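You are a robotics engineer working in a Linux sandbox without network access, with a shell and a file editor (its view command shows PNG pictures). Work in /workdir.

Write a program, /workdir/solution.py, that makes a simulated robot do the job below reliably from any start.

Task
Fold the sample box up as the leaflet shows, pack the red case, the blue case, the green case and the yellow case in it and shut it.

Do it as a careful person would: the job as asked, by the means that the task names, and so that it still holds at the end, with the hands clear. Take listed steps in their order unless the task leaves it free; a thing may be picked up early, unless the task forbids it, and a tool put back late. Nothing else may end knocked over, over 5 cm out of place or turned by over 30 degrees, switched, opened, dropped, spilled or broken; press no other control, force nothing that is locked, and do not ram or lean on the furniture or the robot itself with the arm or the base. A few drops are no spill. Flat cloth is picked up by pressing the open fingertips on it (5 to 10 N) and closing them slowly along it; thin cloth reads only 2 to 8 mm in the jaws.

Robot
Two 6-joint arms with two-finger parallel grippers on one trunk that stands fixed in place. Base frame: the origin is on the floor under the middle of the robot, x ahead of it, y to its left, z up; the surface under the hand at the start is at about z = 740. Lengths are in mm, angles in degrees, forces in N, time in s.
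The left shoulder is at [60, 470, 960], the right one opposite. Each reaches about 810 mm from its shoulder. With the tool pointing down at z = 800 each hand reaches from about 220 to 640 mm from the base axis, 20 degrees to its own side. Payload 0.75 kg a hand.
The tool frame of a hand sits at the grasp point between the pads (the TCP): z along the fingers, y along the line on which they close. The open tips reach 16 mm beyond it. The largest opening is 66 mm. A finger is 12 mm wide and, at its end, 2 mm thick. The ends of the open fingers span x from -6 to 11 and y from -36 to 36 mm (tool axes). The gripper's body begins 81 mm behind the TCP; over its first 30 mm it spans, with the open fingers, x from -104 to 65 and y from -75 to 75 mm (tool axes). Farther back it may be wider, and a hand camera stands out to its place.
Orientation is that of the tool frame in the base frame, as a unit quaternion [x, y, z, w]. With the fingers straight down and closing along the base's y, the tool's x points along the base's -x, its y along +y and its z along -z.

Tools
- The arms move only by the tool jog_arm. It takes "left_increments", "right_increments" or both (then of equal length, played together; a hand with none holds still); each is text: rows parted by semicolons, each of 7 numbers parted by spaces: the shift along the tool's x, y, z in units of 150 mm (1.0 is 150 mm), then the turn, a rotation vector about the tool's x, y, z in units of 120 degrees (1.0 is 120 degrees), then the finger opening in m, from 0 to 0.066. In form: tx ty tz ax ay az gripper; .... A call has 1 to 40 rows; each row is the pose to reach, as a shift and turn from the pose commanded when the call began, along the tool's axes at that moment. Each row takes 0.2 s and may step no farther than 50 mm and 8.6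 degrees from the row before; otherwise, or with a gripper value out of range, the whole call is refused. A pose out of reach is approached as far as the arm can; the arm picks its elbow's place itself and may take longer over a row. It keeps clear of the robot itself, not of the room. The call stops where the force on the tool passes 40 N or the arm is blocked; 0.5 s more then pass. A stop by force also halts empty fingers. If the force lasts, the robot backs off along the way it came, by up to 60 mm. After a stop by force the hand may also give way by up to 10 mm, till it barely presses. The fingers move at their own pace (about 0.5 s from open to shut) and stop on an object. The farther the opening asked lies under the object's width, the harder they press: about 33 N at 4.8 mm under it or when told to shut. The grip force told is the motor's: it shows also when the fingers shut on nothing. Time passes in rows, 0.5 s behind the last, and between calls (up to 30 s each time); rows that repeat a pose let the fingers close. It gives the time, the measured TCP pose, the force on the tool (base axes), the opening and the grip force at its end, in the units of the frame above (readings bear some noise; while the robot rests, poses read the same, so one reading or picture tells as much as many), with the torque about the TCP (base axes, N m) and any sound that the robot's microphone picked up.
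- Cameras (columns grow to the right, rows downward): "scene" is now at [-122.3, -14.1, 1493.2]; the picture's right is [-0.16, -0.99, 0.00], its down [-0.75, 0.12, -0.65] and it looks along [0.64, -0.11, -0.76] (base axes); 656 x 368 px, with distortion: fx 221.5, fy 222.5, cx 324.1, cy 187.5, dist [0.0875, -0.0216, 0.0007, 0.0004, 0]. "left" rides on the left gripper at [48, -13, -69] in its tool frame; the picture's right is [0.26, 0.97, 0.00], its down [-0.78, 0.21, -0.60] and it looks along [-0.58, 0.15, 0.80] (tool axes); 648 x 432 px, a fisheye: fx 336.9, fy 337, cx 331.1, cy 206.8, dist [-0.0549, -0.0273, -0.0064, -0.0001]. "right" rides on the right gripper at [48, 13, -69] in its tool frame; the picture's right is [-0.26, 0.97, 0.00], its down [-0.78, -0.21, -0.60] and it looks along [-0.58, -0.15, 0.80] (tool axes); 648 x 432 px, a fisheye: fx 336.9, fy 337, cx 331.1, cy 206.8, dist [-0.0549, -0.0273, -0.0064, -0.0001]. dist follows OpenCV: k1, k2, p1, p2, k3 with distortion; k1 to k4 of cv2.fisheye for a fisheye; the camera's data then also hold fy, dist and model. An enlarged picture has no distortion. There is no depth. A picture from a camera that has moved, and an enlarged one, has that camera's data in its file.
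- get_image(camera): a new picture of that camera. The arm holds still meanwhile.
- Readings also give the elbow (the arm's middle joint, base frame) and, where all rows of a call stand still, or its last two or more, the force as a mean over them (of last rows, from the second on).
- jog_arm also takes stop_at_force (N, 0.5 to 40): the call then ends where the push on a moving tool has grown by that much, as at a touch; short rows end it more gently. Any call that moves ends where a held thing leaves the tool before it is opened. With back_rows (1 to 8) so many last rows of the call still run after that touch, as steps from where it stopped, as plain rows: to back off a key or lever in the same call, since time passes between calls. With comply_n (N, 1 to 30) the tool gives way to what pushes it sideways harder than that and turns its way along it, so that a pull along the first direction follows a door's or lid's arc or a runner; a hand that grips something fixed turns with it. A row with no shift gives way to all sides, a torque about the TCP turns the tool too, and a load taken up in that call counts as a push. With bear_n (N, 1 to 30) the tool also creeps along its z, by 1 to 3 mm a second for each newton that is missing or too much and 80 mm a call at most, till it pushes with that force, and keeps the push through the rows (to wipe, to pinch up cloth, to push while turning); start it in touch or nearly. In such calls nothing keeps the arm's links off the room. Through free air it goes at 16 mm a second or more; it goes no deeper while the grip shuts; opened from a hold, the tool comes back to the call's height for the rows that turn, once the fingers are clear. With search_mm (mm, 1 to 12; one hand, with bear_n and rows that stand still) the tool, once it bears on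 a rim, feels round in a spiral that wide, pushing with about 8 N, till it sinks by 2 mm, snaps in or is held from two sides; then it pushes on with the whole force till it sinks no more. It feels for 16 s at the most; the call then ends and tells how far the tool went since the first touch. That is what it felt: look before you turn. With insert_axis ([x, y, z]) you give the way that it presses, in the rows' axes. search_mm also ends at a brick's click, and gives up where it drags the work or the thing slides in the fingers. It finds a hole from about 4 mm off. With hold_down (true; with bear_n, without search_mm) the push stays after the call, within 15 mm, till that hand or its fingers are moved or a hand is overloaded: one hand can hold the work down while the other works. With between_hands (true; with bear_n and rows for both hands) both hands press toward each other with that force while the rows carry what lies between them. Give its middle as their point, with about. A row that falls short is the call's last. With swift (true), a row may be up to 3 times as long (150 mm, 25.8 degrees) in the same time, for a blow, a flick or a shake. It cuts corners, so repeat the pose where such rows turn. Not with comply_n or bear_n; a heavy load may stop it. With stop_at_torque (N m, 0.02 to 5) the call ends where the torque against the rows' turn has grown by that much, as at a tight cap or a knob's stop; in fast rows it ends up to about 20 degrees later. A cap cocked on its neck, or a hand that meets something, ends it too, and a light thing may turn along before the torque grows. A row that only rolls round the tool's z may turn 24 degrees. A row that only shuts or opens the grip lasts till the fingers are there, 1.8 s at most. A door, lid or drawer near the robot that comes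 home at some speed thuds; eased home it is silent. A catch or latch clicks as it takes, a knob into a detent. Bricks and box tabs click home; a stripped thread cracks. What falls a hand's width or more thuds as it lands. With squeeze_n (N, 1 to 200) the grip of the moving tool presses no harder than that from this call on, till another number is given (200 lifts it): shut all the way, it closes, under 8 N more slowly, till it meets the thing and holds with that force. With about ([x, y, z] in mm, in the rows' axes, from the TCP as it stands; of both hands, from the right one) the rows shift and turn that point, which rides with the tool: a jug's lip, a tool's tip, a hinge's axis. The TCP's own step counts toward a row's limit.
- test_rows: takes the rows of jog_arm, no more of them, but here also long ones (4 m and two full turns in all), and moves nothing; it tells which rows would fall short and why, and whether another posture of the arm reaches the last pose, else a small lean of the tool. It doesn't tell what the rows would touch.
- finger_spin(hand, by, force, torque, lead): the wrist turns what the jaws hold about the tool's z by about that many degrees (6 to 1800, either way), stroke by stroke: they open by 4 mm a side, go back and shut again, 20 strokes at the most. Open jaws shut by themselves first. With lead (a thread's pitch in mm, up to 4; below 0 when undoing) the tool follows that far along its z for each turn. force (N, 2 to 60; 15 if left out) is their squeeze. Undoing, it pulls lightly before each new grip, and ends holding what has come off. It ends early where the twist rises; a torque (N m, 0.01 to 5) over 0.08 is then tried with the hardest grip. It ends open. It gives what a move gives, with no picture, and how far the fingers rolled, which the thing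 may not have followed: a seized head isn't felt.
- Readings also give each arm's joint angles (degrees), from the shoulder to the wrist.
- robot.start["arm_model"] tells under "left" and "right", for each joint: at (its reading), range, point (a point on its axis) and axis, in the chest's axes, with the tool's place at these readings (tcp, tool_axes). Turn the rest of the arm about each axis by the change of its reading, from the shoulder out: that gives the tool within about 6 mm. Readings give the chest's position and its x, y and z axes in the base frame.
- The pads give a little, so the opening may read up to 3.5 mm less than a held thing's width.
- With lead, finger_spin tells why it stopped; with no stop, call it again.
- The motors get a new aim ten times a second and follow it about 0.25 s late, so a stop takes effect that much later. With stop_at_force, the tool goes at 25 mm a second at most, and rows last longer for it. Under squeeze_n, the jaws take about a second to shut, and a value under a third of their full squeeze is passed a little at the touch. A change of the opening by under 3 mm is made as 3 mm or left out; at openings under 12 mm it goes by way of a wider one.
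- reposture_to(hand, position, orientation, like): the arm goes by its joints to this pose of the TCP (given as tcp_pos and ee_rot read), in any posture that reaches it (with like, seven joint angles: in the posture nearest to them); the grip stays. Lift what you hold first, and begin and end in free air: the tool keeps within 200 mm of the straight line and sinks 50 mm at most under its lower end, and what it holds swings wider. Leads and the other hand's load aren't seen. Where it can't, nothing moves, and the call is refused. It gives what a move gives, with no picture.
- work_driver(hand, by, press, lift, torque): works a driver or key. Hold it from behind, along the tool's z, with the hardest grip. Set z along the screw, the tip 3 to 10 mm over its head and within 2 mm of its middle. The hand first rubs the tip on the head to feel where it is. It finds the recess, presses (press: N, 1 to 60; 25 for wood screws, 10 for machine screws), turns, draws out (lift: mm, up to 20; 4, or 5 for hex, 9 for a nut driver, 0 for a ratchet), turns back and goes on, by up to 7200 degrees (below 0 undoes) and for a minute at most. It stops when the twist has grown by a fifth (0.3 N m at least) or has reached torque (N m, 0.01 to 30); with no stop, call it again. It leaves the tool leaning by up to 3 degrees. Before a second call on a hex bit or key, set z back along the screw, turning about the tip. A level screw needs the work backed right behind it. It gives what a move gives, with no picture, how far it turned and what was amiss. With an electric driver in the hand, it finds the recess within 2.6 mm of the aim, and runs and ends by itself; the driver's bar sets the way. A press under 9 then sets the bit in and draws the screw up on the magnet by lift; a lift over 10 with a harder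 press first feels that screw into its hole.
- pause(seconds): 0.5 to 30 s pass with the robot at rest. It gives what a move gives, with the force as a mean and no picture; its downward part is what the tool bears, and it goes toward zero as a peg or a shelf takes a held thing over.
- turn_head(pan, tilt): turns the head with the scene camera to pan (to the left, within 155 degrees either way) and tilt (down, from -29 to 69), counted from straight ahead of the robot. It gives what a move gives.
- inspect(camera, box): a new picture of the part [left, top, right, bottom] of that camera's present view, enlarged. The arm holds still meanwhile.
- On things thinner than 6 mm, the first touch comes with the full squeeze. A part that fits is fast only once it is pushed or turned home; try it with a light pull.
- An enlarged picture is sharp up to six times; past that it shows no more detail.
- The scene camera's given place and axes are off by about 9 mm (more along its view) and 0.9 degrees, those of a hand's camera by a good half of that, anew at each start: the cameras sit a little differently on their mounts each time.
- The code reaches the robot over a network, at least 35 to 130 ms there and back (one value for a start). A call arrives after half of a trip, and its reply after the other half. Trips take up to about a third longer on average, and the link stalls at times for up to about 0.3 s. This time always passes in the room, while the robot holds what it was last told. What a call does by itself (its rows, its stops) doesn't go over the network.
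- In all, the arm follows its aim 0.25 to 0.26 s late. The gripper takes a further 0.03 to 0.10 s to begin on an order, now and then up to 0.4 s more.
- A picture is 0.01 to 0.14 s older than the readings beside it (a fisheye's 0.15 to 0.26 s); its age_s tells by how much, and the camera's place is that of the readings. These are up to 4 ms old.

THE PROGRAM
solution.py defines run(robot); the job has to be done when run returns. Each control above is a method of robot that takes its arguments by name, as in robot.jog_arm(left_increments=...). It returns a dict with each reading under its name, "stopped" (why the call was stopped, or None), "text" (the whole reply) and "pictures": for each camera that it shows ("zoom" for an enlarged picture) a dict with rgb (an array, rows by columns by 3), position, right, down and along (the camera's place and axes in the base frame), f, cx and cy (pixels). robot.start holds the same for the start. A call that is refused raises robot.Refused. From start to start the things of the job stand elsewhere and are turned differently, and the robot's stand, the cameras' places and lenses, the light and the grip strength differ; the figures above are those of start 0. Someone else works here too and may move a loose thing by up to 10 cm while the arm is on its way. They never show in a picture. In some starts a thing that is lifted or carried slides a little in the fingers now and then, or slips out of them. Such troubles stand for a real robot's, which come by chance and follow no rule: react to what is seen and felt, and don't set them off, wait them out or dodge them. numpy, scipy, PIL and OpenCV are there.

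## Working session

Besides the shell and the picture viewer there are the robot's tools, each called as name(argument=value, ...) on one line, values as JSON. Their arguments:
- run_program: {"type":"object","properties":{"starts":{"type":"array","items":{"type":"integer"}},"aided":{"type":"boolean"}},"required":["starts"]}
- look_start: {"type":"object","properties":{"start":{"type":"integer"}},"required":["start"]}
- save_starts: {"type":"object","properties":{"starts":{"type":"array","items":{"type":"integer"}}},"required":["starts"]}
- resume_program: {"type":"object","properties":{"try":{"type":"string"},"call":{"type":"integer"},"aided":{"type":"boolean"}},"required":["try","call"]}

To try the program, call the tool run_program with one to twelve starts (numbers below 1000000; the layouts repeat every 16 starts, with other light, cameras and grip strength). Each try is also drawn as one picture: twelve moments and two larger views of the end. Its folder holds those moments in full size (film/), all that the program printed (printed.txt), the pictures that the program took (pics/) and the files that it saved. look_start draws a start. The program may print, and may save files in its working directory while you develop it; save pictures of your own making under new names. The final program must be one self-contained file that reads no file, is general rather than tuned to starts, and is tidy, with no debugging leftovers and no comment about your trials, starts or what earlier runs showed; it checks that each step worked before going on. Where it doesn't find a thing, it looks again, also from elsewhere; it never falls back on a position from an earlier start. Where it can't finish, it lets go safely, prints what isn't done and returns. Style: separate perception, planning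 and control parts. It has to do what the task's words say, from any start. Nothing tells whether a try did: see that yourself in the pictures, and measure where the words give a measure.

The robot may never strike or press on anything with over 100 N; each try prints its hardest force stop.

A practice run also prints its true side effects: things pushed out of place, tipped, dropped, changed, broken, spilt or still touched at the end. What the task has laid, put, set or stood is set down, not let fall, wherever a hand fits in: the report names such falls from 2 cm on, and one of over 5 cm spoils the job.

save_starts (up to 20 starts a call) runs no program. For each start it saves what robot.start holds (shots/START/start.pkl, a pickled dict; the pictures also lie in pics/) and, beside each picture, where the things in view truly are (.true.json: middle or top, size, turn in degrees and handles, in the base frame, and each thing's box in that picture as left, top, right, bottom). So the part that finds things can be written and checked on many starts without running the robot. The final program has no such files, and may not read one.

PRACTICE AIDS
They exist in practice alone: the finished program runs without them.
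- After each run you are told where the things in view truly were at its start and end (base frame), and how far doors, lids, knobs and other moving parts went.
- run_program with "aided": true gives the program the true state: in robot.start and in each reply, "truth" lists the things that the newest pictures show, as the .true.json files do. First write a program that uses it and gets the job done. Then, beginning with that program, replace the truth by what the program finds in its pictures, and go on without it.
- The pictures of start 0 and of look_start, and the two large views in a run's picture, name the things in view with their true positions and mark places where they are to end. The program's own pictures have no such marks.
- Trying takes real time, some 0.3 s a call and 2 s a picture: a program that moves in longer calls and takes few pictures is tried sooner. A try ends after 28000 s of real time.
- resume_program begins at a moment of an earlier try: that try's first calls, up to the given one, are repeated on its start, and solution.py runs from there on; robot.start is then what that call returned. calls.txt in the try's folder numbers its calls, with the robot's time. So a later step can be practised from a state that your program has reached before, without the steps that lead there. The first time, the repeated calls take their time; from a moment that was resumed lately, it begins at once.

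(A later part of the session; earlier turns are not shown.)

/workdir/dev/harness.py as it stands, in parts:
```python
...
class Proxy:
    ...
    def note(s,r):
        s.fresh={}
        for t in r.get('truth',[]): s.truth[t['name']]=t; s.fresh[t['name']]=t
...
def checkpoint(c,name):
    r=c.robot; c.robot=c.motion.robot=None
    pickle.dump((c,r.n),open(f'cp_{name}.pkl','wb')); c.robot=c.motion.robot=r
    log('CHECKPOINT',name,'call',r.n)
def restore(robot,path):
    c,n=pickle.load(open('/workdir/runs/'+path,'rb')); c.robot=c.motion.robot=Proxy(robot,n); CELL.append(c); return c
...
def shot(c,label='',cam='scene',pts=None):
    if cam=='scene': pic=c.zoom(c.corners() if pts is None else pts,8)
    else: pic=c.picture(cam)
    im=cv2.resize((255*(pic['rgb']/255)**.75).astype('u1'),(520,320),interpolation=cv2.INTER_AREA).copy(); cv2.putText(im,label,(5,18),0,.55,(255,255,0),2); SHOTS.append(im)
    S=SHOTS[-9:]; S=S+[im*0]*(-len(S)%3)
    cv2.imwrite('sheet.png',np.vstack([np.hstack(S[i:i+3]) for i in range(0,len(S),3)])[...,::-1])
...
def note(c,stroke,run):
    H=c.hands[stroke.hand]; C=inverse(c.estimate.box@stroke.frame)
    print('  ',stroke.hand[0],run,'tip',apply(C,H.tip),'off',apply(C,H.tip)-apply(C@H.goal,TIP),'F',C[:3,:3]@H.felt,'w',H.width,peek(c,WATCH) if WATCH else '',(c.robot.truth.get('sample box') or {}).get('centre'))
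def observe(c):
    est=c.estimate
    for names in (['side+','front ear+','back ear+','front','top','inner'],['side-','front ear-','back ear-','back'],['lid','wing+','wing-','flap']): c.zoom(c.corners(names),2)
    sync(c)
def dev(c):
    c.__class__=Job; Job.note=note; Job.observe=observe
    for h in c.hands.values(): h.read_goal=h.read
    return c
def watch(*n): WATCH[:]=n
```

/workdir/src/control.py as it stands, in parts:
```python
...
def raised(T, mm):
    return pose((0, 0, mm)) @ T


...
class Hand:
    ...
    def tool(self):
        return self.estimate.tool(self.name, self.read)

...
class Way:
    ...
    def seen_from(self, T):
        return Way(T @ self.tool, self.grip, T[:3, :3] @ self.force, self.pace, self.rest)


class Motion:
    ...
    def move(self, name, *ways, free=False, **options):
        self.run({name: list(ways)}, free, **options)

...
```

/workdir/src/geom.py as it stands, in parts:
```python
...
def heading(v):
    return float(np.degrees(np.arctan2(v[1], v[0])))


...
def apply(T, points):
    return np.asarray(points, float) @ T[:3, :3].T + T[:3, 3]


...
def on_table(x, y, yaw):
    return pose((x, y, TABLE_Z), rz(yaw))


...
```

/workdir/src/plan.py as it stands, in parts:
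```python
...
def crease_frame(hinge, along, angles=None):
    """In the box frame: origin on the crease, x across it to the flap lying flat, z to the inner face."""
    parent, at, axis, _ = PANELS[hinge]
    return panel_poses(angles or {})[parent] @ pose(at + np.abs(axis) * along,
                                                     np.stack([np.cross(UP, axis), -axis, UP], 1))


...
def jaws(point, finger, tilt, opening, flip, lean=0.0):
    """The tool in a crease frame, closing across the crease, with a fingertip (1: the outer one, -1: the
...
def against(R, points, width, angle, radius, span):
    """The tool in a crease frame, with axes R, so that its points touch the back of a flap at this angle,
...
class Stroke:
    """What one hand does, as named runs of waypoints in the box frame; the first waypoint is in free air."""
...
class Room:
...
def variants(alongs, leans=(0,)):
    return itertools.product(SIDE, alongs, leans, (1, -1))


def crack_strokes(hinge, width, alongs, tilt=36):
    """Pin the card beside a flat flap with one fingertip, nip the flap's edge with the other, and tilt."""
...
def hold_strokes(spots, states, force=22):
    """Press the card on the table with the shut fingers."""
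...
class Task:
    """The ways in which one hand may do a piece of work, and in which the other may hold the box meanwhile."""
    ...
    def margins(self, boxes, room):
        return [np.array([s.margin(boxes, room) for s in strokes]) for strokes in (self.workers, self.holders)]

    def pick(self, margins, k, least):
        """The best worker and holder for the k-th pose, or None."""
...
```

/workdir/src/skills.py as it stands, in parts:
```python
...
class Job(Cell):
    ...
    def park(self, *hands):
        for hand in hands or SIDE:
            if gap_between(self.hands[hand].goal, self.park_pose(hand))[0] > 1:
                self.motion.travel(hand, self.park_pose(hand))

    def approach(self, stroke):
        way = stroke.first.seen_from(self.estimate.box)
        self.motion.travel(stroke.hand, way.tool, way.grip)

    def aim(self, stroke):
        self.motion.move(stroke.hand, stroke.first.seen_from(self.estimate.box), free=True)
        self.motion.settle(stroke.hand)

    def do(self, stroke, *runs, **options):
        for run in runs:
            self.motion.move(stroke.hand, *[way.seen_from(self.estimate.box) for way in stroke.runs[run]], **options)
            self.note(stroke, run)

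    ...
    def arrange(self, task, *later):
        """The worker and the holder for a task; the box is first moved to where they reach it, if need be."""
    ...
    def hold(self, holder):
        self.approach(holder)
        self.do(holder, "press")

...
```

```bash
cd /workdir; cat src/plan.py src/skills.py dev/harness.py
```

```text
from work import *

# ======================================================================================
# Planning: strokes of a hand in the box frame, and where the box has to lie for them
# ======================================================================================


def edge_points(solid, step=16.0):
    """Points along the edges of a solid made by block()."""
    points = []
    for i in range(8):
        for j in (i | 1, i | 2, i | 4):
            if j != i:
                count = int(np.linalg.norm(solid[j] - solid[i]) / step) + 2
                points.append(np.linspace(solid[i], solid[j], count))
    return np.unique(np.vstack(points).round(3), axis=0)


BODY_POINTS = {h: np.vstack([edge_points(s) for s in hand_body_solids(h)]) for h in SIDE}


def finger_points(opening, sides=(1, -1), step=1.0):
    """Points along the long edges of the fingers."""
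    z = np.arange(16, -81, -step)
    table = np.array([(at, *x, *y) for at, x, y in FINGER_SECTIONS])[::-1]
    x0, x1, y0, y1 = (np.interp(z, table[:, 0], table[:, k]) for k in range(1, 5))
    return np.vstack([np.c_[x, s * (opening / 2 + y), z] for s in sides for x in (x0, x1) for y in (y0, y1)])


def hand_points(hand, T, opening):
    return apply(T, np.vstack([BODY_POINTS[hand], finger_points(opening, step=12.0)]))


def box_clearance(points, angles):
    """Least distance of points (box frame) from the panels that don't lie on the table."""
    least = np.inf
    for name, T in panel_poses(angles).items():
        outline = PANELS[name][3]
        if apply(T, np.c_[outline, np.zeros(len(outline))])[:, 2].max() > 6:
            p = apply(inverse(T), points)
            outside = np.maximum(np.r_[outline.min(0), 0] - p, p - np.r_[outline.max(0), CARD])
            least = min(least, np.linalg.norm(np.maximum(outside, 0), axis=1).min())
    return least


def crease_frame(hinge, along, angles=None):
    """In the box frame: origin on the crease, x across it to the flap lying flat, z to the inner face."""
    parent, at, axis, _ = PANELS[hinge]
    return panel_poses(angles or {})[parent] @ pose(at + np.abs(axis) * along,
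                                                     np.stack([np.cross(UP, axis), -axis, UP], 1))


def crease_torque(hinge, angle):
    """N mm that it takes to fold a crease to this angle."""
    _, _, axis, outline = PANELS[hinge]
    return 0.0184 * np.ptp(outline @ axis[:2]) * (0.48 * angle + 5.2)


def rest_angle(folded):
    """Where a crease springs back to."""
    return 0.52 * (folded - 10) + 1.2


def jaws(point, finger, tilt, opening, flip, lean=0.0):
    """The tool in a crease frame, closing across the crease, with a fingertip (1: the outer one, -1: the
    inner one) at point (x, z). Tilt raises the outer one; lean turns the hand about the line between them."""
    across = vec(cos(tilt), 0, sin(tilt))
    z = ry(-tilt) @ vec(0, sin(lean), -cos(lean))
    middle = vec(point[0], 0, point[1]) + ry(-tilt) @ vec(-finger * opening / 2, 0, TIP_HALF_WIDTH * abs(sin(lean)))
    return tip_at(middle, np.stack([np.cross(flip * across, z), flip * across, z], 1))


def against(R, points, width, angle, radius, span):
    """The tool in a crease frame, with axes R, so that its points touch the back of a flap at this angle,
    with the middle of the tips at this radius; span is the flap's extent along the crease."""
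    F = ry(-angle)
    local = (points - TIP) @ (F.T @ R).T + (radius, 0, 0)
    behind = (local[:, 0] < width) & (local[:, 1] > span[0]) & (local[:, 1] < span[1])
    return tip_at(F @ (radius, 0, -CARD / 2 - local[behind, 2].max()), R)


class Stroke:
    """What one hand does, as named runs of waypoints in the box frame; the first waypoint is in free air."""

    def __init__(self, hand, frame=np.eye(4), cost=0.0, **runs):
        self.hand, self.cost, self.frame = hand, cost, frame
        self.runs = {name: [way.seen_from(frame) for way in ways] for name, ways in runs.items()}
        ways = [way for run in self.runs.values() for way in run]
        self.first = ways[0]
        self.keys, opening = [(raised_to(ways[0].tool, 110), ways[0].grip)], None
        for way in ways:
            opening = opening if way.grip is None else way.grip
            mm, degrees = gap_between(self.keys[-1][0], way.tool)
            if mm > 25 or degrees > 12 or way is ways[-1] or way.force @ way.force > 50 and mm > 4:
                self.keys.append((way.tool, opening))

    def points(self):
        return np.vstack([hand_points(self.hand, T, opening) for T, opening in self.keys])

    def margin(self, boxes, room):
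        """For each pose of the box: by how many mm, roughly, it may lie off before this stroke fails."""
        margin = np.min([3 * joint_margin(self.hand, boxes @ T) - 9 for T, _ in self.keys], 0)
        open_ = np.flatnonzero(margin > 0)
        if len(open_):
            low = self.points[self.points[:, 2] < PLATE_Z + 14 - TABLE_Z]
            margin[open_] = np.minimum(margin[open_], room.clearance(boxes[open_], low))
        return margin


class Room:
    def clearance(self, boxes, points):
        x = boxes[:, 0, :3] @ points.T + boxes[:, 0, 3:]
        return np.where(points[:, 2] > 15, x - PLATE_X - 12, 99).min(1)


def hands_apart(a, b):
    return cKDTree(a.points).query(b.points, distance_upper_bound=60)[0].min()


def variants(alongs, leans=(0,)):
    return itertools.product(SIDE, alongs, leans, (1, -1))


def crack_strokes(hinge, width, alongs, tilt=36):
    """Pin the card beside a flat flap with one fingertip, nip the flap's edge with the other, and tilt."""
    inner, down = (width + 5 - 65, CARD / 2), (0, 0, -25)
    for hand, along, lean, flip in variants(alongs):
        def at(t, opening):
            return jaws(inner, -1, t, opening, flip, lean)
        nip = width - inner[0] - 2
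        yield Stroke(hand, crease_frame(hinge, along),
                     hover=[Way(raised(at(-3, 65), 9), 65)],
                     press=[Way(at(-3, 65), force=down, pace=4, rest=1)],
                     nip=[Way(at(-3, nip), nip - 20, down, pace=1, rest=3)],
                     tilt=[Way(at(-1.5, nip), force=down, pace=1, rest=1), Way(at(8, nip), force=down, pace=3),
                           Way(at(tilt, nip - 4), nip - 26, down, pace=6)],
                     leave=[Way(at(tilt - 10, 62), 66, (0, 0, -4), pace=8), Way(raised(at(0, 64), 14), pace=12)])


def lift_path(width, start, angle):
    """Where the tip of an upright finger is when its face, set beside the edge of a flap at the start
    angle, has pushed it to this angle."""
    grip = max(width * sin(start) - CARD / 2, 4.0)
    if angle <= 90:
        x, z = width * cos(angle) + CARD / 2 * sin(angle), width * sin(angle) - CARD / 2 * cos(angle)
        return vec(x - 0.088 * grip, z - grip)
    return (ry(-angle) @ (width - 12, 0, -CARD / 2))[::2]


def sweep_strokes(hinge, width, alongs, start, end, press):
    """Fold a flap that stands a little off the table over, with the inner face of one finger."""
    for hand, along, lean, flip in variants(alongs, (0, 15, -15)):
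        def at(angle, shift=(0, 0)):
            return jaws(lift_path(width, start, angle) + shift, 1, -3 if angle < 40 else 0, 66, flip, lean)

        def push(angle):
            return ry(-angle) @ (0, 0, crease_torque(hinge, angle) / (width - 12)) - (2 * (angle < 60), 0, 0)
        fold = [Way(at(a), force=push(a), pace=5) for a in np.linspace(start, end, 12)]
        yield Stroke(hand, crease_frame(hinge, along), cost=abs(lean),
                     hover=[Way(at(start, (8, 9)), 66)],
                     fold=[Way(at(start, (8, 1)), pace=5)] + fold,
                     press=[Way(at(end), force=ry(-end) @ (0, 0, press), pace=3, rest=3)],
                     leave=[Way(at(110), pace=8), Way(at(90, (14, 0)), pace=8), Way(at(90, (14, 25)))])


def ear_strokes(ear, end=139):
    """Take an ear of a standing side loosely between the fingertips, low down, and turn it in."""
    s = 1 if "+" in ear else -1
    radius = 47 if "front" in ear else 42
    frame = crease_frame(ear, s * (SIDE_U + 8), {"side" + ear[-1]: 90}) @ pose((0, 0, -0.5))
    upward = frame[2, :3]
    for hand, lean, flip in itertools.product(SIDE, (0, 12, -12), (1, -1)):
        def at(angle, opening, back=0.0, up=0.0):
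            z, y = ry(-angle) @ (-upward * cos(lean) + (sin(lean), 0, 0)), ry(-angle) @ (0, 0, flip)
            tip = ry(-angle) @ (radius, 0, opening / 2 - CARD / 2 - back) + up * upward
            return tip_at(tip, np.stack([np.cross(y, z), y, z], 1))
        fold = [Way(at(a, 6), force=ry(-a) @ (0, 0, crease_torque(ear, a) / radius), pace=10)
                for a in np.linspace(0, end, 11)[1:]]
        yield Stroke(hand, frame, cost=abs(lean),
                     hover=[Way(at(0, 40, 22, 46), 40)],
                     fold=[Way(at(0, 40, 20), pace=10), Way(at(0, 6, 1.6), 6, pace=5)] + fold,
                     leave=[Way(at(a, 6), pace=10) for a in np.linspace(end, 82, 5)[1:]]
                     + [Way(at(82, 16, 6), 16), Way(at(82, 16, 6, 55), pace=12)])


LEANS = [(0, 0)] + [(azimuth, lean) for lean in (15, 30) for azimuth in range(0, 360, 45)]


def hold_strokes(spots, states, force=22):
    """Press the card on the table with the shut fingers."""
    for hand, spot, (azimuth, lean), roll in itertools.product(SIDE, spots, LEANS, (0, 90, 180, 270)):
        R = leaning(azimuth, lean, roll)
        T = tip_at((*spot, CARD + TIP_HALF_WIDTH * abs(R[2, 0])), R)
        stroke = Stroke(hand, cost=lean / 3 + 3 * spots.index(spot), hover=[Way(raised(T, 9), 0)],
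                        press=[Way(T, force=(0, 0, -force), pace=4, rest=1)], leave=[Way(raised(T, 15), pace=5)])
        stroke.states = states
        yield stroke


class Task:
    """The ways in which one hand may do a piece of work, and in which the other may hold the box meanwhile."""

    def __init__(self, workers, holders=()):
        self.workers, self.holders = list(workers), list(holders)
        self.apart = {}

    def go_together(self, i, j):
        if (i, j) not in self.apart:
            worker, holder = self.workers[i], self.holders[j]
            if j not in self.apart:
                self.apart[j] = all(box_clearance(holder.points, angles) > 10 for angles in holder.states)
            self.apart[i, j] = worker.hand != holder.hand and self.apart[j] and hands_apart(worker, holder) > 28
        return self.apart[i, j]

    def margins(self, boxes, room):
        return [np.array([s.margin(boxes, room) for s in strokes]) for strokes in (self.workers, self.holders)]

    def pick(self, margins, k, least):
        """The best worker and holder for the k-th pose, or None."""
        def ranked(strokes, margin):
            good = np.flatnonzero(margin[:, k] >= least)
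            return sorted(good, key=lambda i: strokes[i].cost - min(margin[i, k], 25))
        for i in ranked(self.workers, margins[0]):
            if not self.holders:
                return self.workers[i], None
            for j in ranked(self.holders, margins[1]):
                if self.go_together(i, j):
                    return self.workers[i], self.holders[j]
        return None
from plan import *


class Job(Cell):
    room = Room()

    def note(self, *a):
        pass

    # ---- hands -----------------------------------------------------------------------

    def park(self, *hands):
        for hand in hands or SIDE:
            if gap_between(self.hands[hand].goal, self.park_pose(hand))[0] > 1:
                self.motion.travel(hand, self.park_pose(hand))

    def approach(self, stroke):
        way = stroke.first.seen_from(self.estimate.box)
        self.motion.travel(stroke.hand, way.tool, way.grip)

    def aim(self, stroke):
        self.motion.move(stroke.hand, stroke.first.seen_from(self.estimate.box), free=True)
        self.motion.settle(stroke.hand)

    def do(self, stroke, *runs, **options):
        for run in runs:
            self.motion.move(stroke.hand, *[way.seen_from(self.estimate.box) for way in stroke.runs[run]], **options)
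            self.note(stroke, run)

    # ---- where the box lies --------------------------------------------------------------

    def arrange(self, task, *later):
        """The worker and the holder for a task; the box is first moved to where they reach it, if need be."""
        for _ in range(5):
            here = self.estimate.box[None]
            chosen = task.pick(task.margins(here, self.room), 0, 4)
            if chosen:
                return chosen
            self.park()
            shifts = np.array(list(itertools.product(np.arange(-200, 201, 12.5), repeat=2)))
            boxes = np.array([pose((*shift, 0)) @ here[0] for shift in shifts])
            cost = np.linalg.norm(shifts, axis=1)
            for rank, other in enumerate(later):
                served = np.min([m.max(0) for m in other.margins(boxes, self.room) if len(m)], 0) >= 14
                cost += 80 / (1 + rank / 2) * ~served
            margins = task.margins(boxes, self.room)
            best = next((k for k in np.argsort(cost) if task.pick(margins, k, 16)), None)
            if best is None:
                raise Failed("no place for the box")
            self.shift_box(boxes[best])
        raise Failed("the box would not go to its place")

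    def shift_box(self, target):
        """Press on the card and slide it."""
        est = self.estimate
        strokes = list(hold_strokes([(0, 20), (0, -30), (0, 100)], (), 12))
        both = np.array([est.box, target])
        ranked = sorted(strokes, key=lambda s: s.cost - min(s.margin(both, self.room).min(), 25) * 3)
        stroke = next(s for s in ranked if box_clearance(s.points, est.angles) > 10)
        hand = self.hands[stroke.hand]
        self.approach(stroke)
        self.do(stroke, "press")
        start, way, pressed = hand.tip, target[:3, 3] - est.box[:3, 3], hand.goal
        lead = 4 * unit(way)
        for _ in range(3):
            self.motion.move(hand.name, Way(pose(way + lead) @ pressed, force=(0, 0, -12), pace=15))
            short = (way - (hand.tip - start)) * (1, 1, 0)
            if np.linalg.norm(short) < 4:
                break
            lead += short
        moved = (hand.tip - start) * (1, 1, 0)
        self.motion.move(hand.name, Way(pose(moved) @ pressed, force=(0, 0, -5)), Way(pose(moved + 15 * UP) @ pressed, pace=5))
        est.x[est.BOX][:2] += moved[:2]
        print("shifted", way, moved)
        self.park(hand.name)
        self.observe()

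    # ---- folds ---------------------------------------------------------------------------

    def crack(self, task, *later):
        """Start a flat flap; the angle that it was taken to."""
        for _ in range(6):
            stroke, _ = self.arrange(task, *later)
            self.park(*(h for h in SIDE if h != stroke.hand))
            self.approach(stroke)
            self.observe()
            self.aim(stroke)
            self.do(stroke, "press")
            self.do(stroke, "nip", "tilt", squeeze_n=13)
            held = self.hands[stroke.hand].width > self.hands[stroke.hand].grip + 4
            self.do(stroke, "leave")
            if held:
                return
            print("slipped")
        raise Failed("a flap could not be lifted")

    def hold(self, holder):
        self.approach(holder)
        self.do(holder, "press")

    def fold(self, task, *later, dwell=0):
        worker, holder = self.arrange(task, *later)
        self.park()
        self.hold(holder)
        self.approach(worker)
        self.observe()
        self.aim(worker)
        self.do(worker, "fold")
        if "press" in worker.runs:
            self.do(worker, "press")
        if dwell:
            self.motion.take(self.robot.pause(seconds=dwell))
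        self.do(worker, "leave")
        self.park(worker.hand)
        self.do(holder, "leave")
        self.park()
        self.observe()
import sys, os, pickle, time, builtins, traceback
sys.path.insert(0,'/workdir/src')
from skills import *
np.set_printoptions(precision=1, suppress=True, linewidth=170)
OUT=open('out.txt','w')
def log(*a): builtins._print(*[round(float(v),2) if isinstance(v,(float,np.floating)) else v for v in a],file=OUT,flush=True)
if not hasattr(builtins,'_print'): builtins._print=builtins.print
builtins.print=log
TRUE={'front wall':'front','wall top':'top','inner wall':'inner','back wall':'back','lid':'lid','lid flap':'flap'}
for w,t in (('left','-'),('right','+')):
    TRUE.update({w+' side':'side'+t,w+' front ear':'front ear'+t,w+' back ear':'back ear'+t,w+' lid wing':'wing'+t})
class Proxy:
    def __init__(s,robot,n=0): s.r=robot; s.n=n; s.start=robot.start; s.Refused=robot.Refused; s.truth={}; s.fresh={}; s.note(robot.start); s.hist=[]
    def note(s,r):
        s.fresh={}
        for t in r.get('truth',[]): s.truth[t['name']]=t; s.fresh[t['name']]=t
    def __getattr__(s,k):
        f=getattr(s.r,k)
        def g(**kw):
            s.n+=1; r=f(**kw); s.note(r); return r
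        return g
    def angles(s): return {TRUE[n[11:]]:round(t['now'],1) for n,t in s.fresh.items() if n[11:] in TRUE and n.startswith('sample box')}
    def box(s):
        t=s.fresh.get('sample box'); return t and (t['centre'],t['yaw'],t['tilt'])
def checkpoint(c,name):
    r=c.robot; c.robot=c.motion.robot=None
    pickle.dump((c,r.n),open(f'cp_{name}.pkl','wb')); c.robot=c.motion.robot=r
    log('CHECKPOINT',name,'call',r.n)
def restore(robot,path):
    c,n=pickle.load(open('/workdir/runs/'+path,'rb')); c.robot=c.motion.robot=Proxy(robot,n); CELL.append(c); return c
CELL=[]
SHOTS=[]
def shot(c,label='',cam='scene',pts=None):
    if cam=='scene': pic=c.zoom(c.corners() if pts is None else pts,8)
    else: pic=c.picture(cam)
    im=cv2.resize((255*(pic['rgb']/255)**.75).astype('u1'),(520,320),interpolation=cv2.INTER_AREA).copy(); cv2.putText(im,label,(5,18),0,.55,(255,255,0),2); SHOTS.append(im)
    S=SHOTS[-9:]; S=S+[im*0]*(-len(S)%3)
    cv2.imwrite('sheet.png',np.vstack([np.hstack(S[i:i+3]) for i in range(0,len(S),3)])[...,::-1])
def state(c,h,label=''):
    H=c.hands[h]; B=inverse(c.estimate.box)
    log(label,h,'tip',apply(B,H.tip),'goal',apply(B@H.goal,TIP),'F',B[:3,:3]@H.felt,'w',H.width,{k:v for k,v in c.robot.angles().items() if abs(v)>.25},c.robot.box())
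def guarded(f):
    def run(robot):
        try: f(robot)
        except Exception: log(traceback.format_exc())
        if CELL: checkpoint(CELL[-1],'end')
    return run
def sync(c,label='',show=False):
    """box pose from the scene camera, hinge angles from the truth"""
    est=c.estimate
    pic=c.zoom(c.corners(),10)
    for n,t in c.robot.truth.items():
        if n[11:] in TRUE and n.startswith('sample box'): est.expect(TRUE[n[11:]],t['now'],0.05)
    est.box_may_have_moved(8,3)
    r=est.see_box('scene',pic,c.solids(),(24,16,10,6,4,3,3))
    print('sync',label,int(r[0]),r[1],est.x[est.BOX],c.robot.box(),' '.join('%s:%d'%(k.replace('front ear','fe').replace('back ear','be'),round(v)) for k,v in est.angles.items() if abs(v)>1.6))
    if show: keep(pic,label)
    return est.box
def keep(pic,label):
    im=cv2.resize((255*(pic['rgb']/255)**.75).astype('u1'),(520,320),interpolation=cv2.INTER_AREA).copy(); cv2.putText(im,label,(5,18),0,.55,(255,255,0),2); SHOTS.append(im)
    S=SHOTS[-9:]; S=S+[im*0]*(-len(S)%3)
    cv2.imwrite('sheet.png',np.vstack([np.hstack(S[i:i+3]) for i in range(0,len(S),3)])[...,::-1])
def cheat(c):
    b=c.robot.truth['sample box']; c.estimate.reset(c.estimate.BOX,(b['centre'][0]+4,b['centre'][1]+1,b['yaw']),(3,3,1))
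SERVO=[]
_take=Motion.take
def take(self,reply):
    _take(self,reply)
    for n,h in self.hands.items():
        if h.command is not None and not reply.get('stopped'): SERVO.append((n,h.command.copy(),h.read.copy(),h.felt.copy(),vec(*reply[n+'_moment']),vec(*reply[n+'_joint angles'])))
    pickle.dump(SERVO,open('servo.pkl','wb'))
    return reply
Motion.take=take
WATCH=[]
def peek(c,names):
    c.zoom(c.corners(names),2); A=c.robot.angles()
    return {n:A.get(n) for n in names}
def note(c,stroke,run):
    H=c.hands[stroke.hand]; C=inverse(c.estimate.box@stroke.frame)
    print('  ',stroke.hand[0],run,'tip',apply(C,H.tip),'off',apply(C,H.tip)-apply(C@H.goal,TIP),'F',C[:3,:3]@H.felt,'w',H.width,peek(c,WATCH) if WATCH else '',(c.robot.truth.get('sample box') or {}).get('centre'))
def observe(c):
    est=c.estimate
    for names in (['side+','front ear+','back ear+','front','top','inner'],['side-','front ear-','back ear-','back'],['lid','wing+','wing-','flap']): c.zoom(c.corners(names),2)
    sync(c)
def dev(c):
    c.__class__=Job; Job.note=note; Job.observe=observe
    for h in c.hands.values(): h.read_goal=h.read
    return c
def watch(*n): WATCH[:]=n
```

```bash
cd /workdir; ls runs/031_start10 runs/031_start10/film; ls *.png start0/pics pics | head -40; tail -5 runs/031_start10/calls.txt | cut -c1-200; cat shots/10/*scene*.true.json 2>/dev/null | head -c 3500; ls shots/10
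```

```text
runs/031_start10:
calls.txt
cp_end.pkl
film
film.png
out.txt
pics
printed.txt
servo.pkl
sheet.png
solution.py

runs/031_start10/film:
00_43s.png
01_62s.png
02_83s.png
03_113s.png
04_137s.png
05_162s.png
06_194s.png
07_228s.png
08_272s.png
09_328s.png
10_390s.png
11_450s.png
m1.png
m2.png
rect.png

pics:

start0/pics:
000_left.json
000_left.png
000_right.json
000_right.png
000_scene.json
000_scene.png
292 449.7 s inspect
293 449.8 s inspect
294 449.9 s inspect
295 449.9 s inspect
296 450.1 s inspect
pics
start.pkl
```

View /workdir/runs/031_start10/sheet.png

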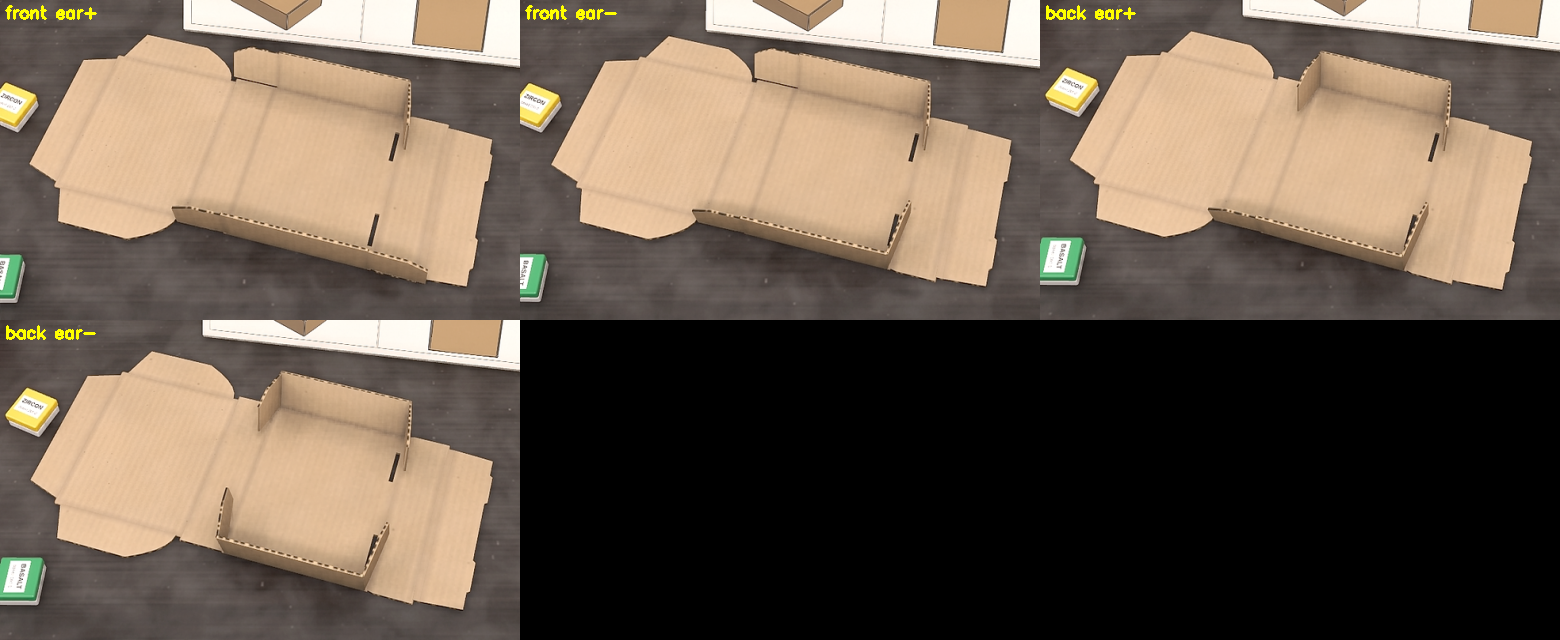

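```bash
cd /workdir; python - <<'E'
import re
s=open('src/plan.py').read()
a=s.index('def against('); b=s.index('class Stroke:')
s=s[:a]+s[b:]
s=s.replace('''LEANS = [''','''def on_inner_wall(front, rolled, from_end):
    """In the front wall's crease frame: (x, z) of a point on the back of the inner wall, with the front wall
    at one angle and the two creases above it sharing another."""
    def way(angle):
        return vec(cos(angle), sin(angle))
    return (WALL_H * way(front) + (TOP_V - INNER_V) * way(front + rolled / 2) + CARD / 2 * way(front + rolled - 90)
            + (INNER_V - INNER_END_V - from_end) * way(front + rolled))


def roll_strokes(start=18, tilt=50):
    """Scoop up the front wall with the upper finger and roll its inner wall over, while the lower finger
    backs it from outside; the jaws end shut on both."""
    ramp = vec(sin(tilt - 24), cos(tilt - 24))
    for hand, along, lean, flip in variants((0,), (0, 15, -15)):
        def upper(point, opening, push=0.0):
            return Way(jaws(point, -1, -tilt, opening, flip, lean), opening, (-push, 0, push / 3), pace=6)

        def both(rolled, height):
            point = on_inner_wall(91, rolled, 15)
            across = point - (0.6, height)
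            opening = np.linalg.norm(across)
            return Way(jaws(point, -1, heading(across * (-1, -1)), opening, flip, lean), opening, (-4, 0, -2), pace=4)
        end = on_inner_wall(0, start, 0)
        scoop = [upper(on_inner_wall(f, r, 0) - grip * ramp, 0, 1.5)
                 for f, r, grip in ((0, start, end[1] - 1), (10, start + 2, 13), (22, start + 4, 15), (36, start + 8, 16))]
        rise = [upper(on_inner_wall(f, r, 16), opening, 2.5)
                for f, r, opening in ((50, 30, 0), (64, 38, 15), (78, 46, 32), (91, 55, 46))]
        yield Stroke(hand, crease_frame("front", along), cost=abs(lean),
                     hover=[upper((end[0] + 8, 11), 0)],
                     fold=[upper((end[0] + 8, 1.5), 0)] + scoop + rise,
                     roll=[both(r, z) for r, z in ((65, 28), (90, 28), (105, 27), (120, 26), (135, 25), (150, 23), (165, 21))],
                     shut=[Way(both(180, 18).tool, 5, (-4, 0, -2), pace=4, rest=3)],
                     leave=[Way(both(180, 18).tool, 30, rest=1), Way(raised(both(180, 18).tool, 45), pace=12)])


LEANS = [''')
open('src/plan.py','w').write(s)
E
cat > solution.py <<'E'
import sys; sys.path.insert(0,'/workdir/dev')
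from harness import *
@guarded
def run(robot):
    c=dev(restore(robot,'031_start10/cp_end.pkl')); m=c.motion
    up={'side+':82,'side-':82,'front ear+':85,'front ear-':85,'back ear+':85,'back ear-':85}
    crack=Task(crack_strokes('top',48.8,(0,)))
    roll=Task(roll_strokes(),hold_strokes([(0,45),(0,60)],[up]))
    watch('front','top','inner')
    c.crack(crack,roll); c.park(); c.observe(); shot(c,'crack')
    checkpoint(c,'crack')
    w,h=c.arrange(roll)
    c.park(); c.hold(h); c.approach(w); c.observe(); c.aim(w); shot(c,'aim')
    checkpoint(c,'aim')
    for run in ('fold','roll','shut','leave'):
        for k,way in enumerate(w.runs[run]):
            m.move(w.hand,way.seen_from(c.estimate.box)); snd=[l for l in m.reply['text'].split('\n') if 'sound' in l.lower()]
            note(c,w,run+str(k)); 
            if snd: print(snd)
            if (run,k) in (('fold',4),('fold',8),('roll',1),('roll',4),('shut',0)): shot(c,run+str(k))
    c.park(w.hand); c.do(h,'leave'); c.park(); c.observe(); shot(c,'end')
E
python - <<'E'
import sys; sys.path.insert(0,'/workdir/src')
from skills import *
np.set_printoptions(precision=1,suppress=True)
up={'side+':82,'side-':82,'front ear+':85,'front ear-':85,'back ear+':85,'back ear-':85}
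roll=Task(roll_strokes(),hold_strokes([(0,45),(0,60)],[up]))
for b in ((384,22,-16),(390,-30,-16),(400,-80,0),(350,-50,32),(340,-53,-37)):
    B=on_table(*b)[None]; M=roll.margins(B,Room()); print(b,M[0].T,roll.pick(M,0,4) is not None)
s=roll.workers[0]
for r,ws in s.runs.items():
    for w in ws: print(r,apply(w.tool,TIP),w.tool[:3,2],w.grip)
E
```

```text
(384, 22, -16) [[-58.7 -58.6 -60.3 -59.9 -64.1 -63.4   6.2  21.1 -98.2 -92.7  -3.7  38.2]] True
(390, -30, -16) [[-57.8 -57.8 -59.3 -58.9 -64.6 -63.9 -36.4  23.7 -67.2 -60.4 -31.   57.4]] True
(400, -80, 0) [[-56.5 -56.4 -57.6 -57.3 -71.5 -71.2   7.5  72.8  15.4  16.8 -16.4  57.3]] True
(350, -50, 32) [[-68.1 -68.2 -65.8 -65.6 -62.  -62.2 -27.7  35.5 -10.   55.1 -36.6   6.9]] False
(340, -53, -37) [[ -58.9  -58.8  -60.7  -60.3  -58.9  -59.1  -69.7  -76.5 -141.4  -11.9
   -22.6  -16.2]] False
hover [   0.  -176.8   12.4] [ 0.   0.8 -0.6] 0
fold [   0.  -176.8    2.9] [ 0.   0.8 -0.6] 0
fold [   0.  -163.6    3.6] [ 0.   0.8 -0.6] 0
fold [   0.  -158.8   19.7] [ 0.   0.8 -0.6] 0
fold [   0.  -148.7   36.7] [ 0.   0.8 -0.6] 0
fold [   0.  -131.5   55.1] [ 0.   0.8 -0.6] 0
fold [   0.  -114.3   67.5] [ 0.   0.8 -0.6] 0
fold [  0.  -98.   68.7] [ 0.   0.8 -0.6] 15
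fold [  0.  -81.5  62.3] [ 0.   0.8 -0.6] 32
fold [  0.  -66.5  50.5] [ 0.   0.8 -0.6] 46
roll [  0.  -62.6  46.9] [ 0.   0.8 -0.6] 45.61372228772493
roll [  0.  -60.5  40.7] [ 0.   0.6 -0.8] 40.30888150797034
roll [  0.  -60.6  36.4] [ 0.   0.4 -0.9] 36.84268821462525
roll [  0.  -61.6  32.2] [ 0.   0.3 -1. ] 32.63624557342505
roll [  0.  -63.5  28.4] [ 0.   0.1 -1. ] 27.74701382105836
roll [  0.  -66.1  24.7] [ 0.  0. -1.] 22.26160603714616
roll [  0.  -69.2  21.8] [ 0.  -0.1 -1. ] 15.996724203851066
shut [  0.  -72.7  19.3] [ 0. -0. -1.] 5
leave [  0.  -72.7  19.3] [ 0. -0. -1.] 30
leave [  0.  -72.7  64.3] [ 0. -0. -1.] None
```

resume_program(try="031_start10", call=296, aided=true)

```text
start 10: the program ran to its end; ended at 543 s after 95 calls; force stops 0; side effects: none; picture: runs/032_start10/film.png
truly, at the start (base frame, mm): sample box middle [357.0, -25.0, 741.0], turned -8.0 degrees; red case middle [339.0, -344.0, 749.0], turned -161.0 degrees; sample box inside top [357.0, -24.0, 743.0], turned -8.0 degrees; blue case middle [377.0, -268.0, 749.0], turned 156.0 degrees; green case middle [276.0, 315.0, 749.0], turned 180.0 degrees; yellow case middle [474.0, 343.0, 749.0], turned -114.0 degrees; sample box inner wall middle [337.0, -174.0, 741.0], turned to 0.0 degrees (shut 90.0, open 0.0); sample box wall top middle [340.0, -149.0, 741.0], turned to -0.0 degrees (shut 90.0, open 0.0); sample box front wall middle [343.0, -124.0, 741.0], turned to -0.0 degrees (shut 90.0, open 0.0); sample box right front ear middle [456.0, -141.0, 741.0], turned to -0.0 degrees (shut 90.0, open 0.0); sample box lid middle [383.0, 166.0, 741.0], turned to 0.0 degrees (shut 90.0, open 0.0); sample box left front ear middle [230.0, -111.0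, 741.0], turned to -0.0 degrees (shut 90.0, open 0.0); sample box right side middle [470.0, -41.0, 741.0], turned to 0.0 degrees (shut 90.0, open 0.0); sample box lid flap middle [395.0, 255.0, 741.0], turned to 0.0 degrees (shut 90.0, open 0.0); sample box left lid wing middle [280.0, 183.0, 741.0], turned to 0.0 degrees (shut 90.0, open 0.0); sample box back wall middle [370.0, 73.0, 741.0], turned to -0.0 degrees (shut 90.0, open 0.0)
truly, at the end (base frame, mm): sample box middle [369.0, 3.0, 741.0], turned -16.0 degrees; red case middle [339.0, -344.0, 749.0], turned -161.0 degrees; sample box inside top [369.0, 5.0, 743.0], turned -16.0 degrees; blue case middle [377.0, -268.0, 749.0], turned 156.0 degrees; green case middle [276.0, 315.0, 749.0], turned 180.0 degrees; yellow case middle [474.0, 343.0, 749.0], turned -114.0 degrees; sample box left lid wing middle [321.0, 220.0, 742.0], turned to 0.1 degrees (shut 90.0, open 0.0); sample box lid flap middle [444.0, 275.0, 742.0], turned to 0.0 degrees (shut 90.0, open 0.0); sample box lid middle [420.0, 189.0, 741.0], turned to 0.0 degrees (shut 90.0, open 0.0); sample box inner wall middle [343.0, -90.0, 807.0], turned to 24.8 degrees (shut 90.0, open 0.0); sample box left back ear middle [319.0, 97.0, 769.0], turned to 80.2 degrees (shut 90.0, open 0.0); sample box wall top middle [341.0, -95.0, 783.0], turned to 23.3 degrees (shut 90.0, open 0.0); sample box front wall middle [345.0, -83.0, 761.0], turned to 57.1 degrees (shut 90.0, open 0.0); sample box back wall middle [395.0, 99.0, 741.0], turned to -0.0 degrees (shut 90.0, open 0.0); sample box right front ear middle [415.0, -91.0, 770.0], turned to 80.8 degrees (shut 90.0, open 0.0); sample box right lid wing middle [522.0, 164.0, 742.0], turned to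 0.2 degrees (shut 90.0, open 0.0)
truly, parts that move: sample box inner wall turns from 90 (shut) to 0 (open) degrees: 0 at the start, 0 to 47.2 on the way, 24.8 at the end; sample box wall top turns from 90 (shut) to 0 (open) degrees: -0 at the start, -0 to 49.3 on the way, 23.3 at the end; sample box front wall turns from 90 (shut) to 0 (open) degrees: -0 at the start, -0.2 to 99.9 on the way, 57.1 at the end; sample box right front ear turns from 90 (shut) to 0 (open) degrees: -0 at the start, -1 to 139.1 on the way, 80.8 at the end; sample box lid turns from 90 (shut) to 0 (open) degrees: 0 at the start, -0.2 to 0.1 on the way, 0 at the end; sample box left front ear turns from 90 (shut) to 0 (open) degrees: -0 at the start, -0.9 to 138.4 on the way, 80.4 at the end; sample box right side turns from 90 (shut) to 0 (open) degrees: 0 at the start, 0 to 79.7 on the way, 75.2 at the end; sample box lid flap turns from 90 (shut) to 0 (open) degrees: 0 at the start, 0 to 0 on the way, 0 at the end
```

```bash
cd /workdir; cat $(ls -d runs/*/ | tail -1)out.txt
```

```text
   l press tip [-2.9 21.6  2.2] off [-2.9  1.6 -0.6] F [-3.   2.  13.9] w 0.6 {'front': 0.0, 'top': 0.8, 'inner': None} [380.0, 21.0, 741.0]
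shifted [-12.5 -25.    0. ] [-17.6 -30.8  -0. ]
sync  283 378 [367.   -8.6 -15.8] ([363.0, -10.0, 741.0], -16.0, 0) side+:75 fe+:80 be+:80 side-:77 fe-:80 be-:80
sync  206 301 [366.9  -8.6 -15.9] ([363.0, -10.0, 741.0], -16.0, 0) side+:75 fe+:80 be+:80 side-:77 fe-:80 be-:80
   r press tip [25.3 -0.8 -0.1] off [ 4.  -0.8  0.2] F [ 0.8 -1.2 24.7] w 65.2 {'front': -0.0, 'top': 0.8, 'inner': 0.0} [363.0, -10.0, 741.0]
   r nip tip [23.5 -0.8 -0. ] off [ 5.7 -0.8  0.1] F [ 5.8 -1.8 23.6] w 57.2 {'front': -0.1, 'top': 0.9, 'inner': 0.0} [363.0, -12.0, 741.0]
   r tilt tip [17.2 -0.7 17.2] off [ 6.5 -0.7 -0. ] F [11.8 -4.6 25.9] w 49.6 {'front': -0.2, 'top': 10.7, 'inner': 39.5} [363.0, -11.0, 742.0]
   r leave tip [20.3  1.  15.9] off [-0.5  1.   0.5] F [-2.5  0.2 -1.3] w 66.0 {'front': -0.0, 'top': 1.0, 'inner': 15.0} [369.0, 2.0, 742.0]
sync  288 383 [372.6   2.5 -15.4] ([369.0, 2.0, 742.0], -16.0, 0) inner:15 side+:75 fe+:80 be+:80 side-:77 fe-:80 be-:80
CHECKPOINT crack call 329
   l press tip [-0.7 63.   2.3] off [-0.7  3.  -0.5] F [-2.8  2.2 19.4] w 0.0 {'front': None, 'top': None, 'inner': None} [369.0, 2.0, 741.0]
sync  220 288 [372.9   2.3 -15.5] ([369.0, 2.0, 741.0], -16.0, 0) inner:15 side+:75 fe+:80 be+:80 side-:77 fe-:80 be-:80
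CHECKPOINT aim call 339
   r fold0 tip [100.6   1.6   1.4] off [ 0.4  1.6 -0.1] F [ 0.7 -0.1  1.2] w 0.0 {'front': 0.0, 'top': 1.0, 'inner': 15.0} [369.0, 2.0, 741.0]
   r fold1 tip [90.1  0.8  0.2] off [ 3.   0.8 -1.9] F [ 5.7 -1.9  2.1] w 0.0 {'front': -0.1, 'top': 0.1, 'inner': 13.5} [369.0, 2.0, 741.0]
   r fold2 tip [85.4  0.8 17. ] off [ 3.3  0.8 -1.3] F [ 1.5  0.9 -1.6] w 0.0 {'front': 5.1, 'top': 4.8, 'inner': 21.2} [369.0, 2.0, 741.0]
   r fold3 tip [74.   0.8 34.3] off [ 1.9  0.8 -1. ] F [ 3.8 -1.5  0.3] w 0.0 {'front': 9.1, 'top': 11.1, 'inner': 32.8} [369.0, 2.0, 741.0]
   r fold4 tip [56.7  1.2 53.5] off [ 1.9  1.2 -0.2] F [ 4.2 -0.7 -1.7] w 0.0 {'front': 26.2, 'top': 12.3, 'inner': 34.5} [369.0, 2.0, 741.0]
   r fold5 tip [38.2  1.7 66.9] off [0.4 1.7 0.8] F [ 3.6  0.8 -1.1] w 0.0 {'front': 46.8, 'top': 10.2, 'inner': 29.2} [369.0, 2.0, 741.0]
   r fold6 tip [21.6  1.2 67.6] off [0.2 1.2 0.3] F [ 3.1 -0.8  1.5] w 14.8 {'front': 65.4, 'top': 9.4, 'inner': 27.8} [369.0, 2.0, 741.0]
   r fold7 tip [ 3.1  1.9 63.9] off [-1.9  1.9  3. ] F [ 4.3 -0.4  2.4] w 31.8 {'front': 82.7, 'top': 9.2, 'inner': 27.6} [369.0, 2.0, 741.0]
   r fold8 tip [-12.6   2.1  53.6] off [-2.5  2.1  4.5] F [4.9 0.1 4.8] w 46.2 {'front': 94.1, 'top': 12.4, 'inner': 32.2} [369.0, 2.0, 741.0]
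   r roll0 tip [-16.5   2.4  49. ] off [-2.5  2.4  3.5] F [ 5.6 -1.5  5.8] w 46.8 {'front': 95.0, 'top': 15.2, 'inner': 37.3} [369.0, 2.0, 741.0]
   r roll1 tip [-20.8   2.9  45. ] off [-4.7  2.9  5.7] F [1.4 0.3 6.5] w 41.4 {'front': 98.3, 'top': 25.9, 'inner': 42.4} [369.0, 2.0, 741.0]
   r roll2 tip [-21.5   3.2  45.5] off [-5.5  3.2 10.5] F [ 9.5 -3.4 13.9] w 36.4 {'front': 99.1, 'top': 28.4, 'inner': 44.7} [369.0, 2.0, 741.0]
   r roll3 tip [-22.3   3.7  47.3] off [-7.3  3.7 16.5] F [14.3 -3.4 20.4] w 33.8 {'front': 99.4, 'top': 29.6, 'inner': 44.7} [369.0, 2.0, 741.0]
   r roll4 tip [-24.4   4.2  49.3] off [-11.3   4.2  22.3] F [13.  -3.7 23.8] w 29.8 {'front': 99.9, 'top': 30.0, 'inner': 44.9} [369.0, 2.0, 741.0]
   r roll5 tip [-26.8   4.2  51.1] off [-16.3   4.2  27.8] F [ 7.7 -2.7 25.6] w 24.8 {'front': 99.9, 'top': 33.8, 'inner': 41.5} [369.0, 2.0, 741.0]
   r roll6 tip [-30.2   4.1  51.5] off [-22.9   4.1  31.1] F [ 0.6 -0.6 23.6] w 17.2 {'front': 99.6, 'top': 34.8, 'inner': 41.6} [369.0, 2.0, 741.0]
   r shut0 tip [-28.5   4.   52.7] off [-24.6   4.   34.7] F [-5.6  2.3 17.3] w 11.0 {'front': 94.2, 'top': 37.9, 'inner': 44.7} [369.0, 2.0, 741.0]
   r leave0 tip [-23.3   4.1  52.9] off [-19.4   4.1  34.9] F [-2.1 -0.9 19.5] w 29.4 {'front': 75.0, 'top': 49.3, 'inner': 47.2} [369.0, 2.0, 741.0]
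   r leave1 tip [-2.3  3.7 63.4] off [1.6 3.7 0.5] F [ 0.6  0.3 -1.1] w 29.8 {'front': 64.6, 'top': 24.8, 'inner': 25.6} [369.0, 2.0, 741.0]
   l leave tip [ 0.4 64.3 15.5] off [ 0.4  4.3 -2.3] F [ 0.6 -1.3 -1.6] w 0.4 {'front': 57.1, 'top': None, 'inner': None} [369.0, 3.0, 741.0]
sync  241 364 [373.8   3.9 -15.2] ([369.0, 3.0, 741.0], -16.0, 0) front:57 top:23 inner:25 side+:75 fe+:81 be+:80 side-:76 fe-:80 be-:80
CHECKPOINT end call 391
```

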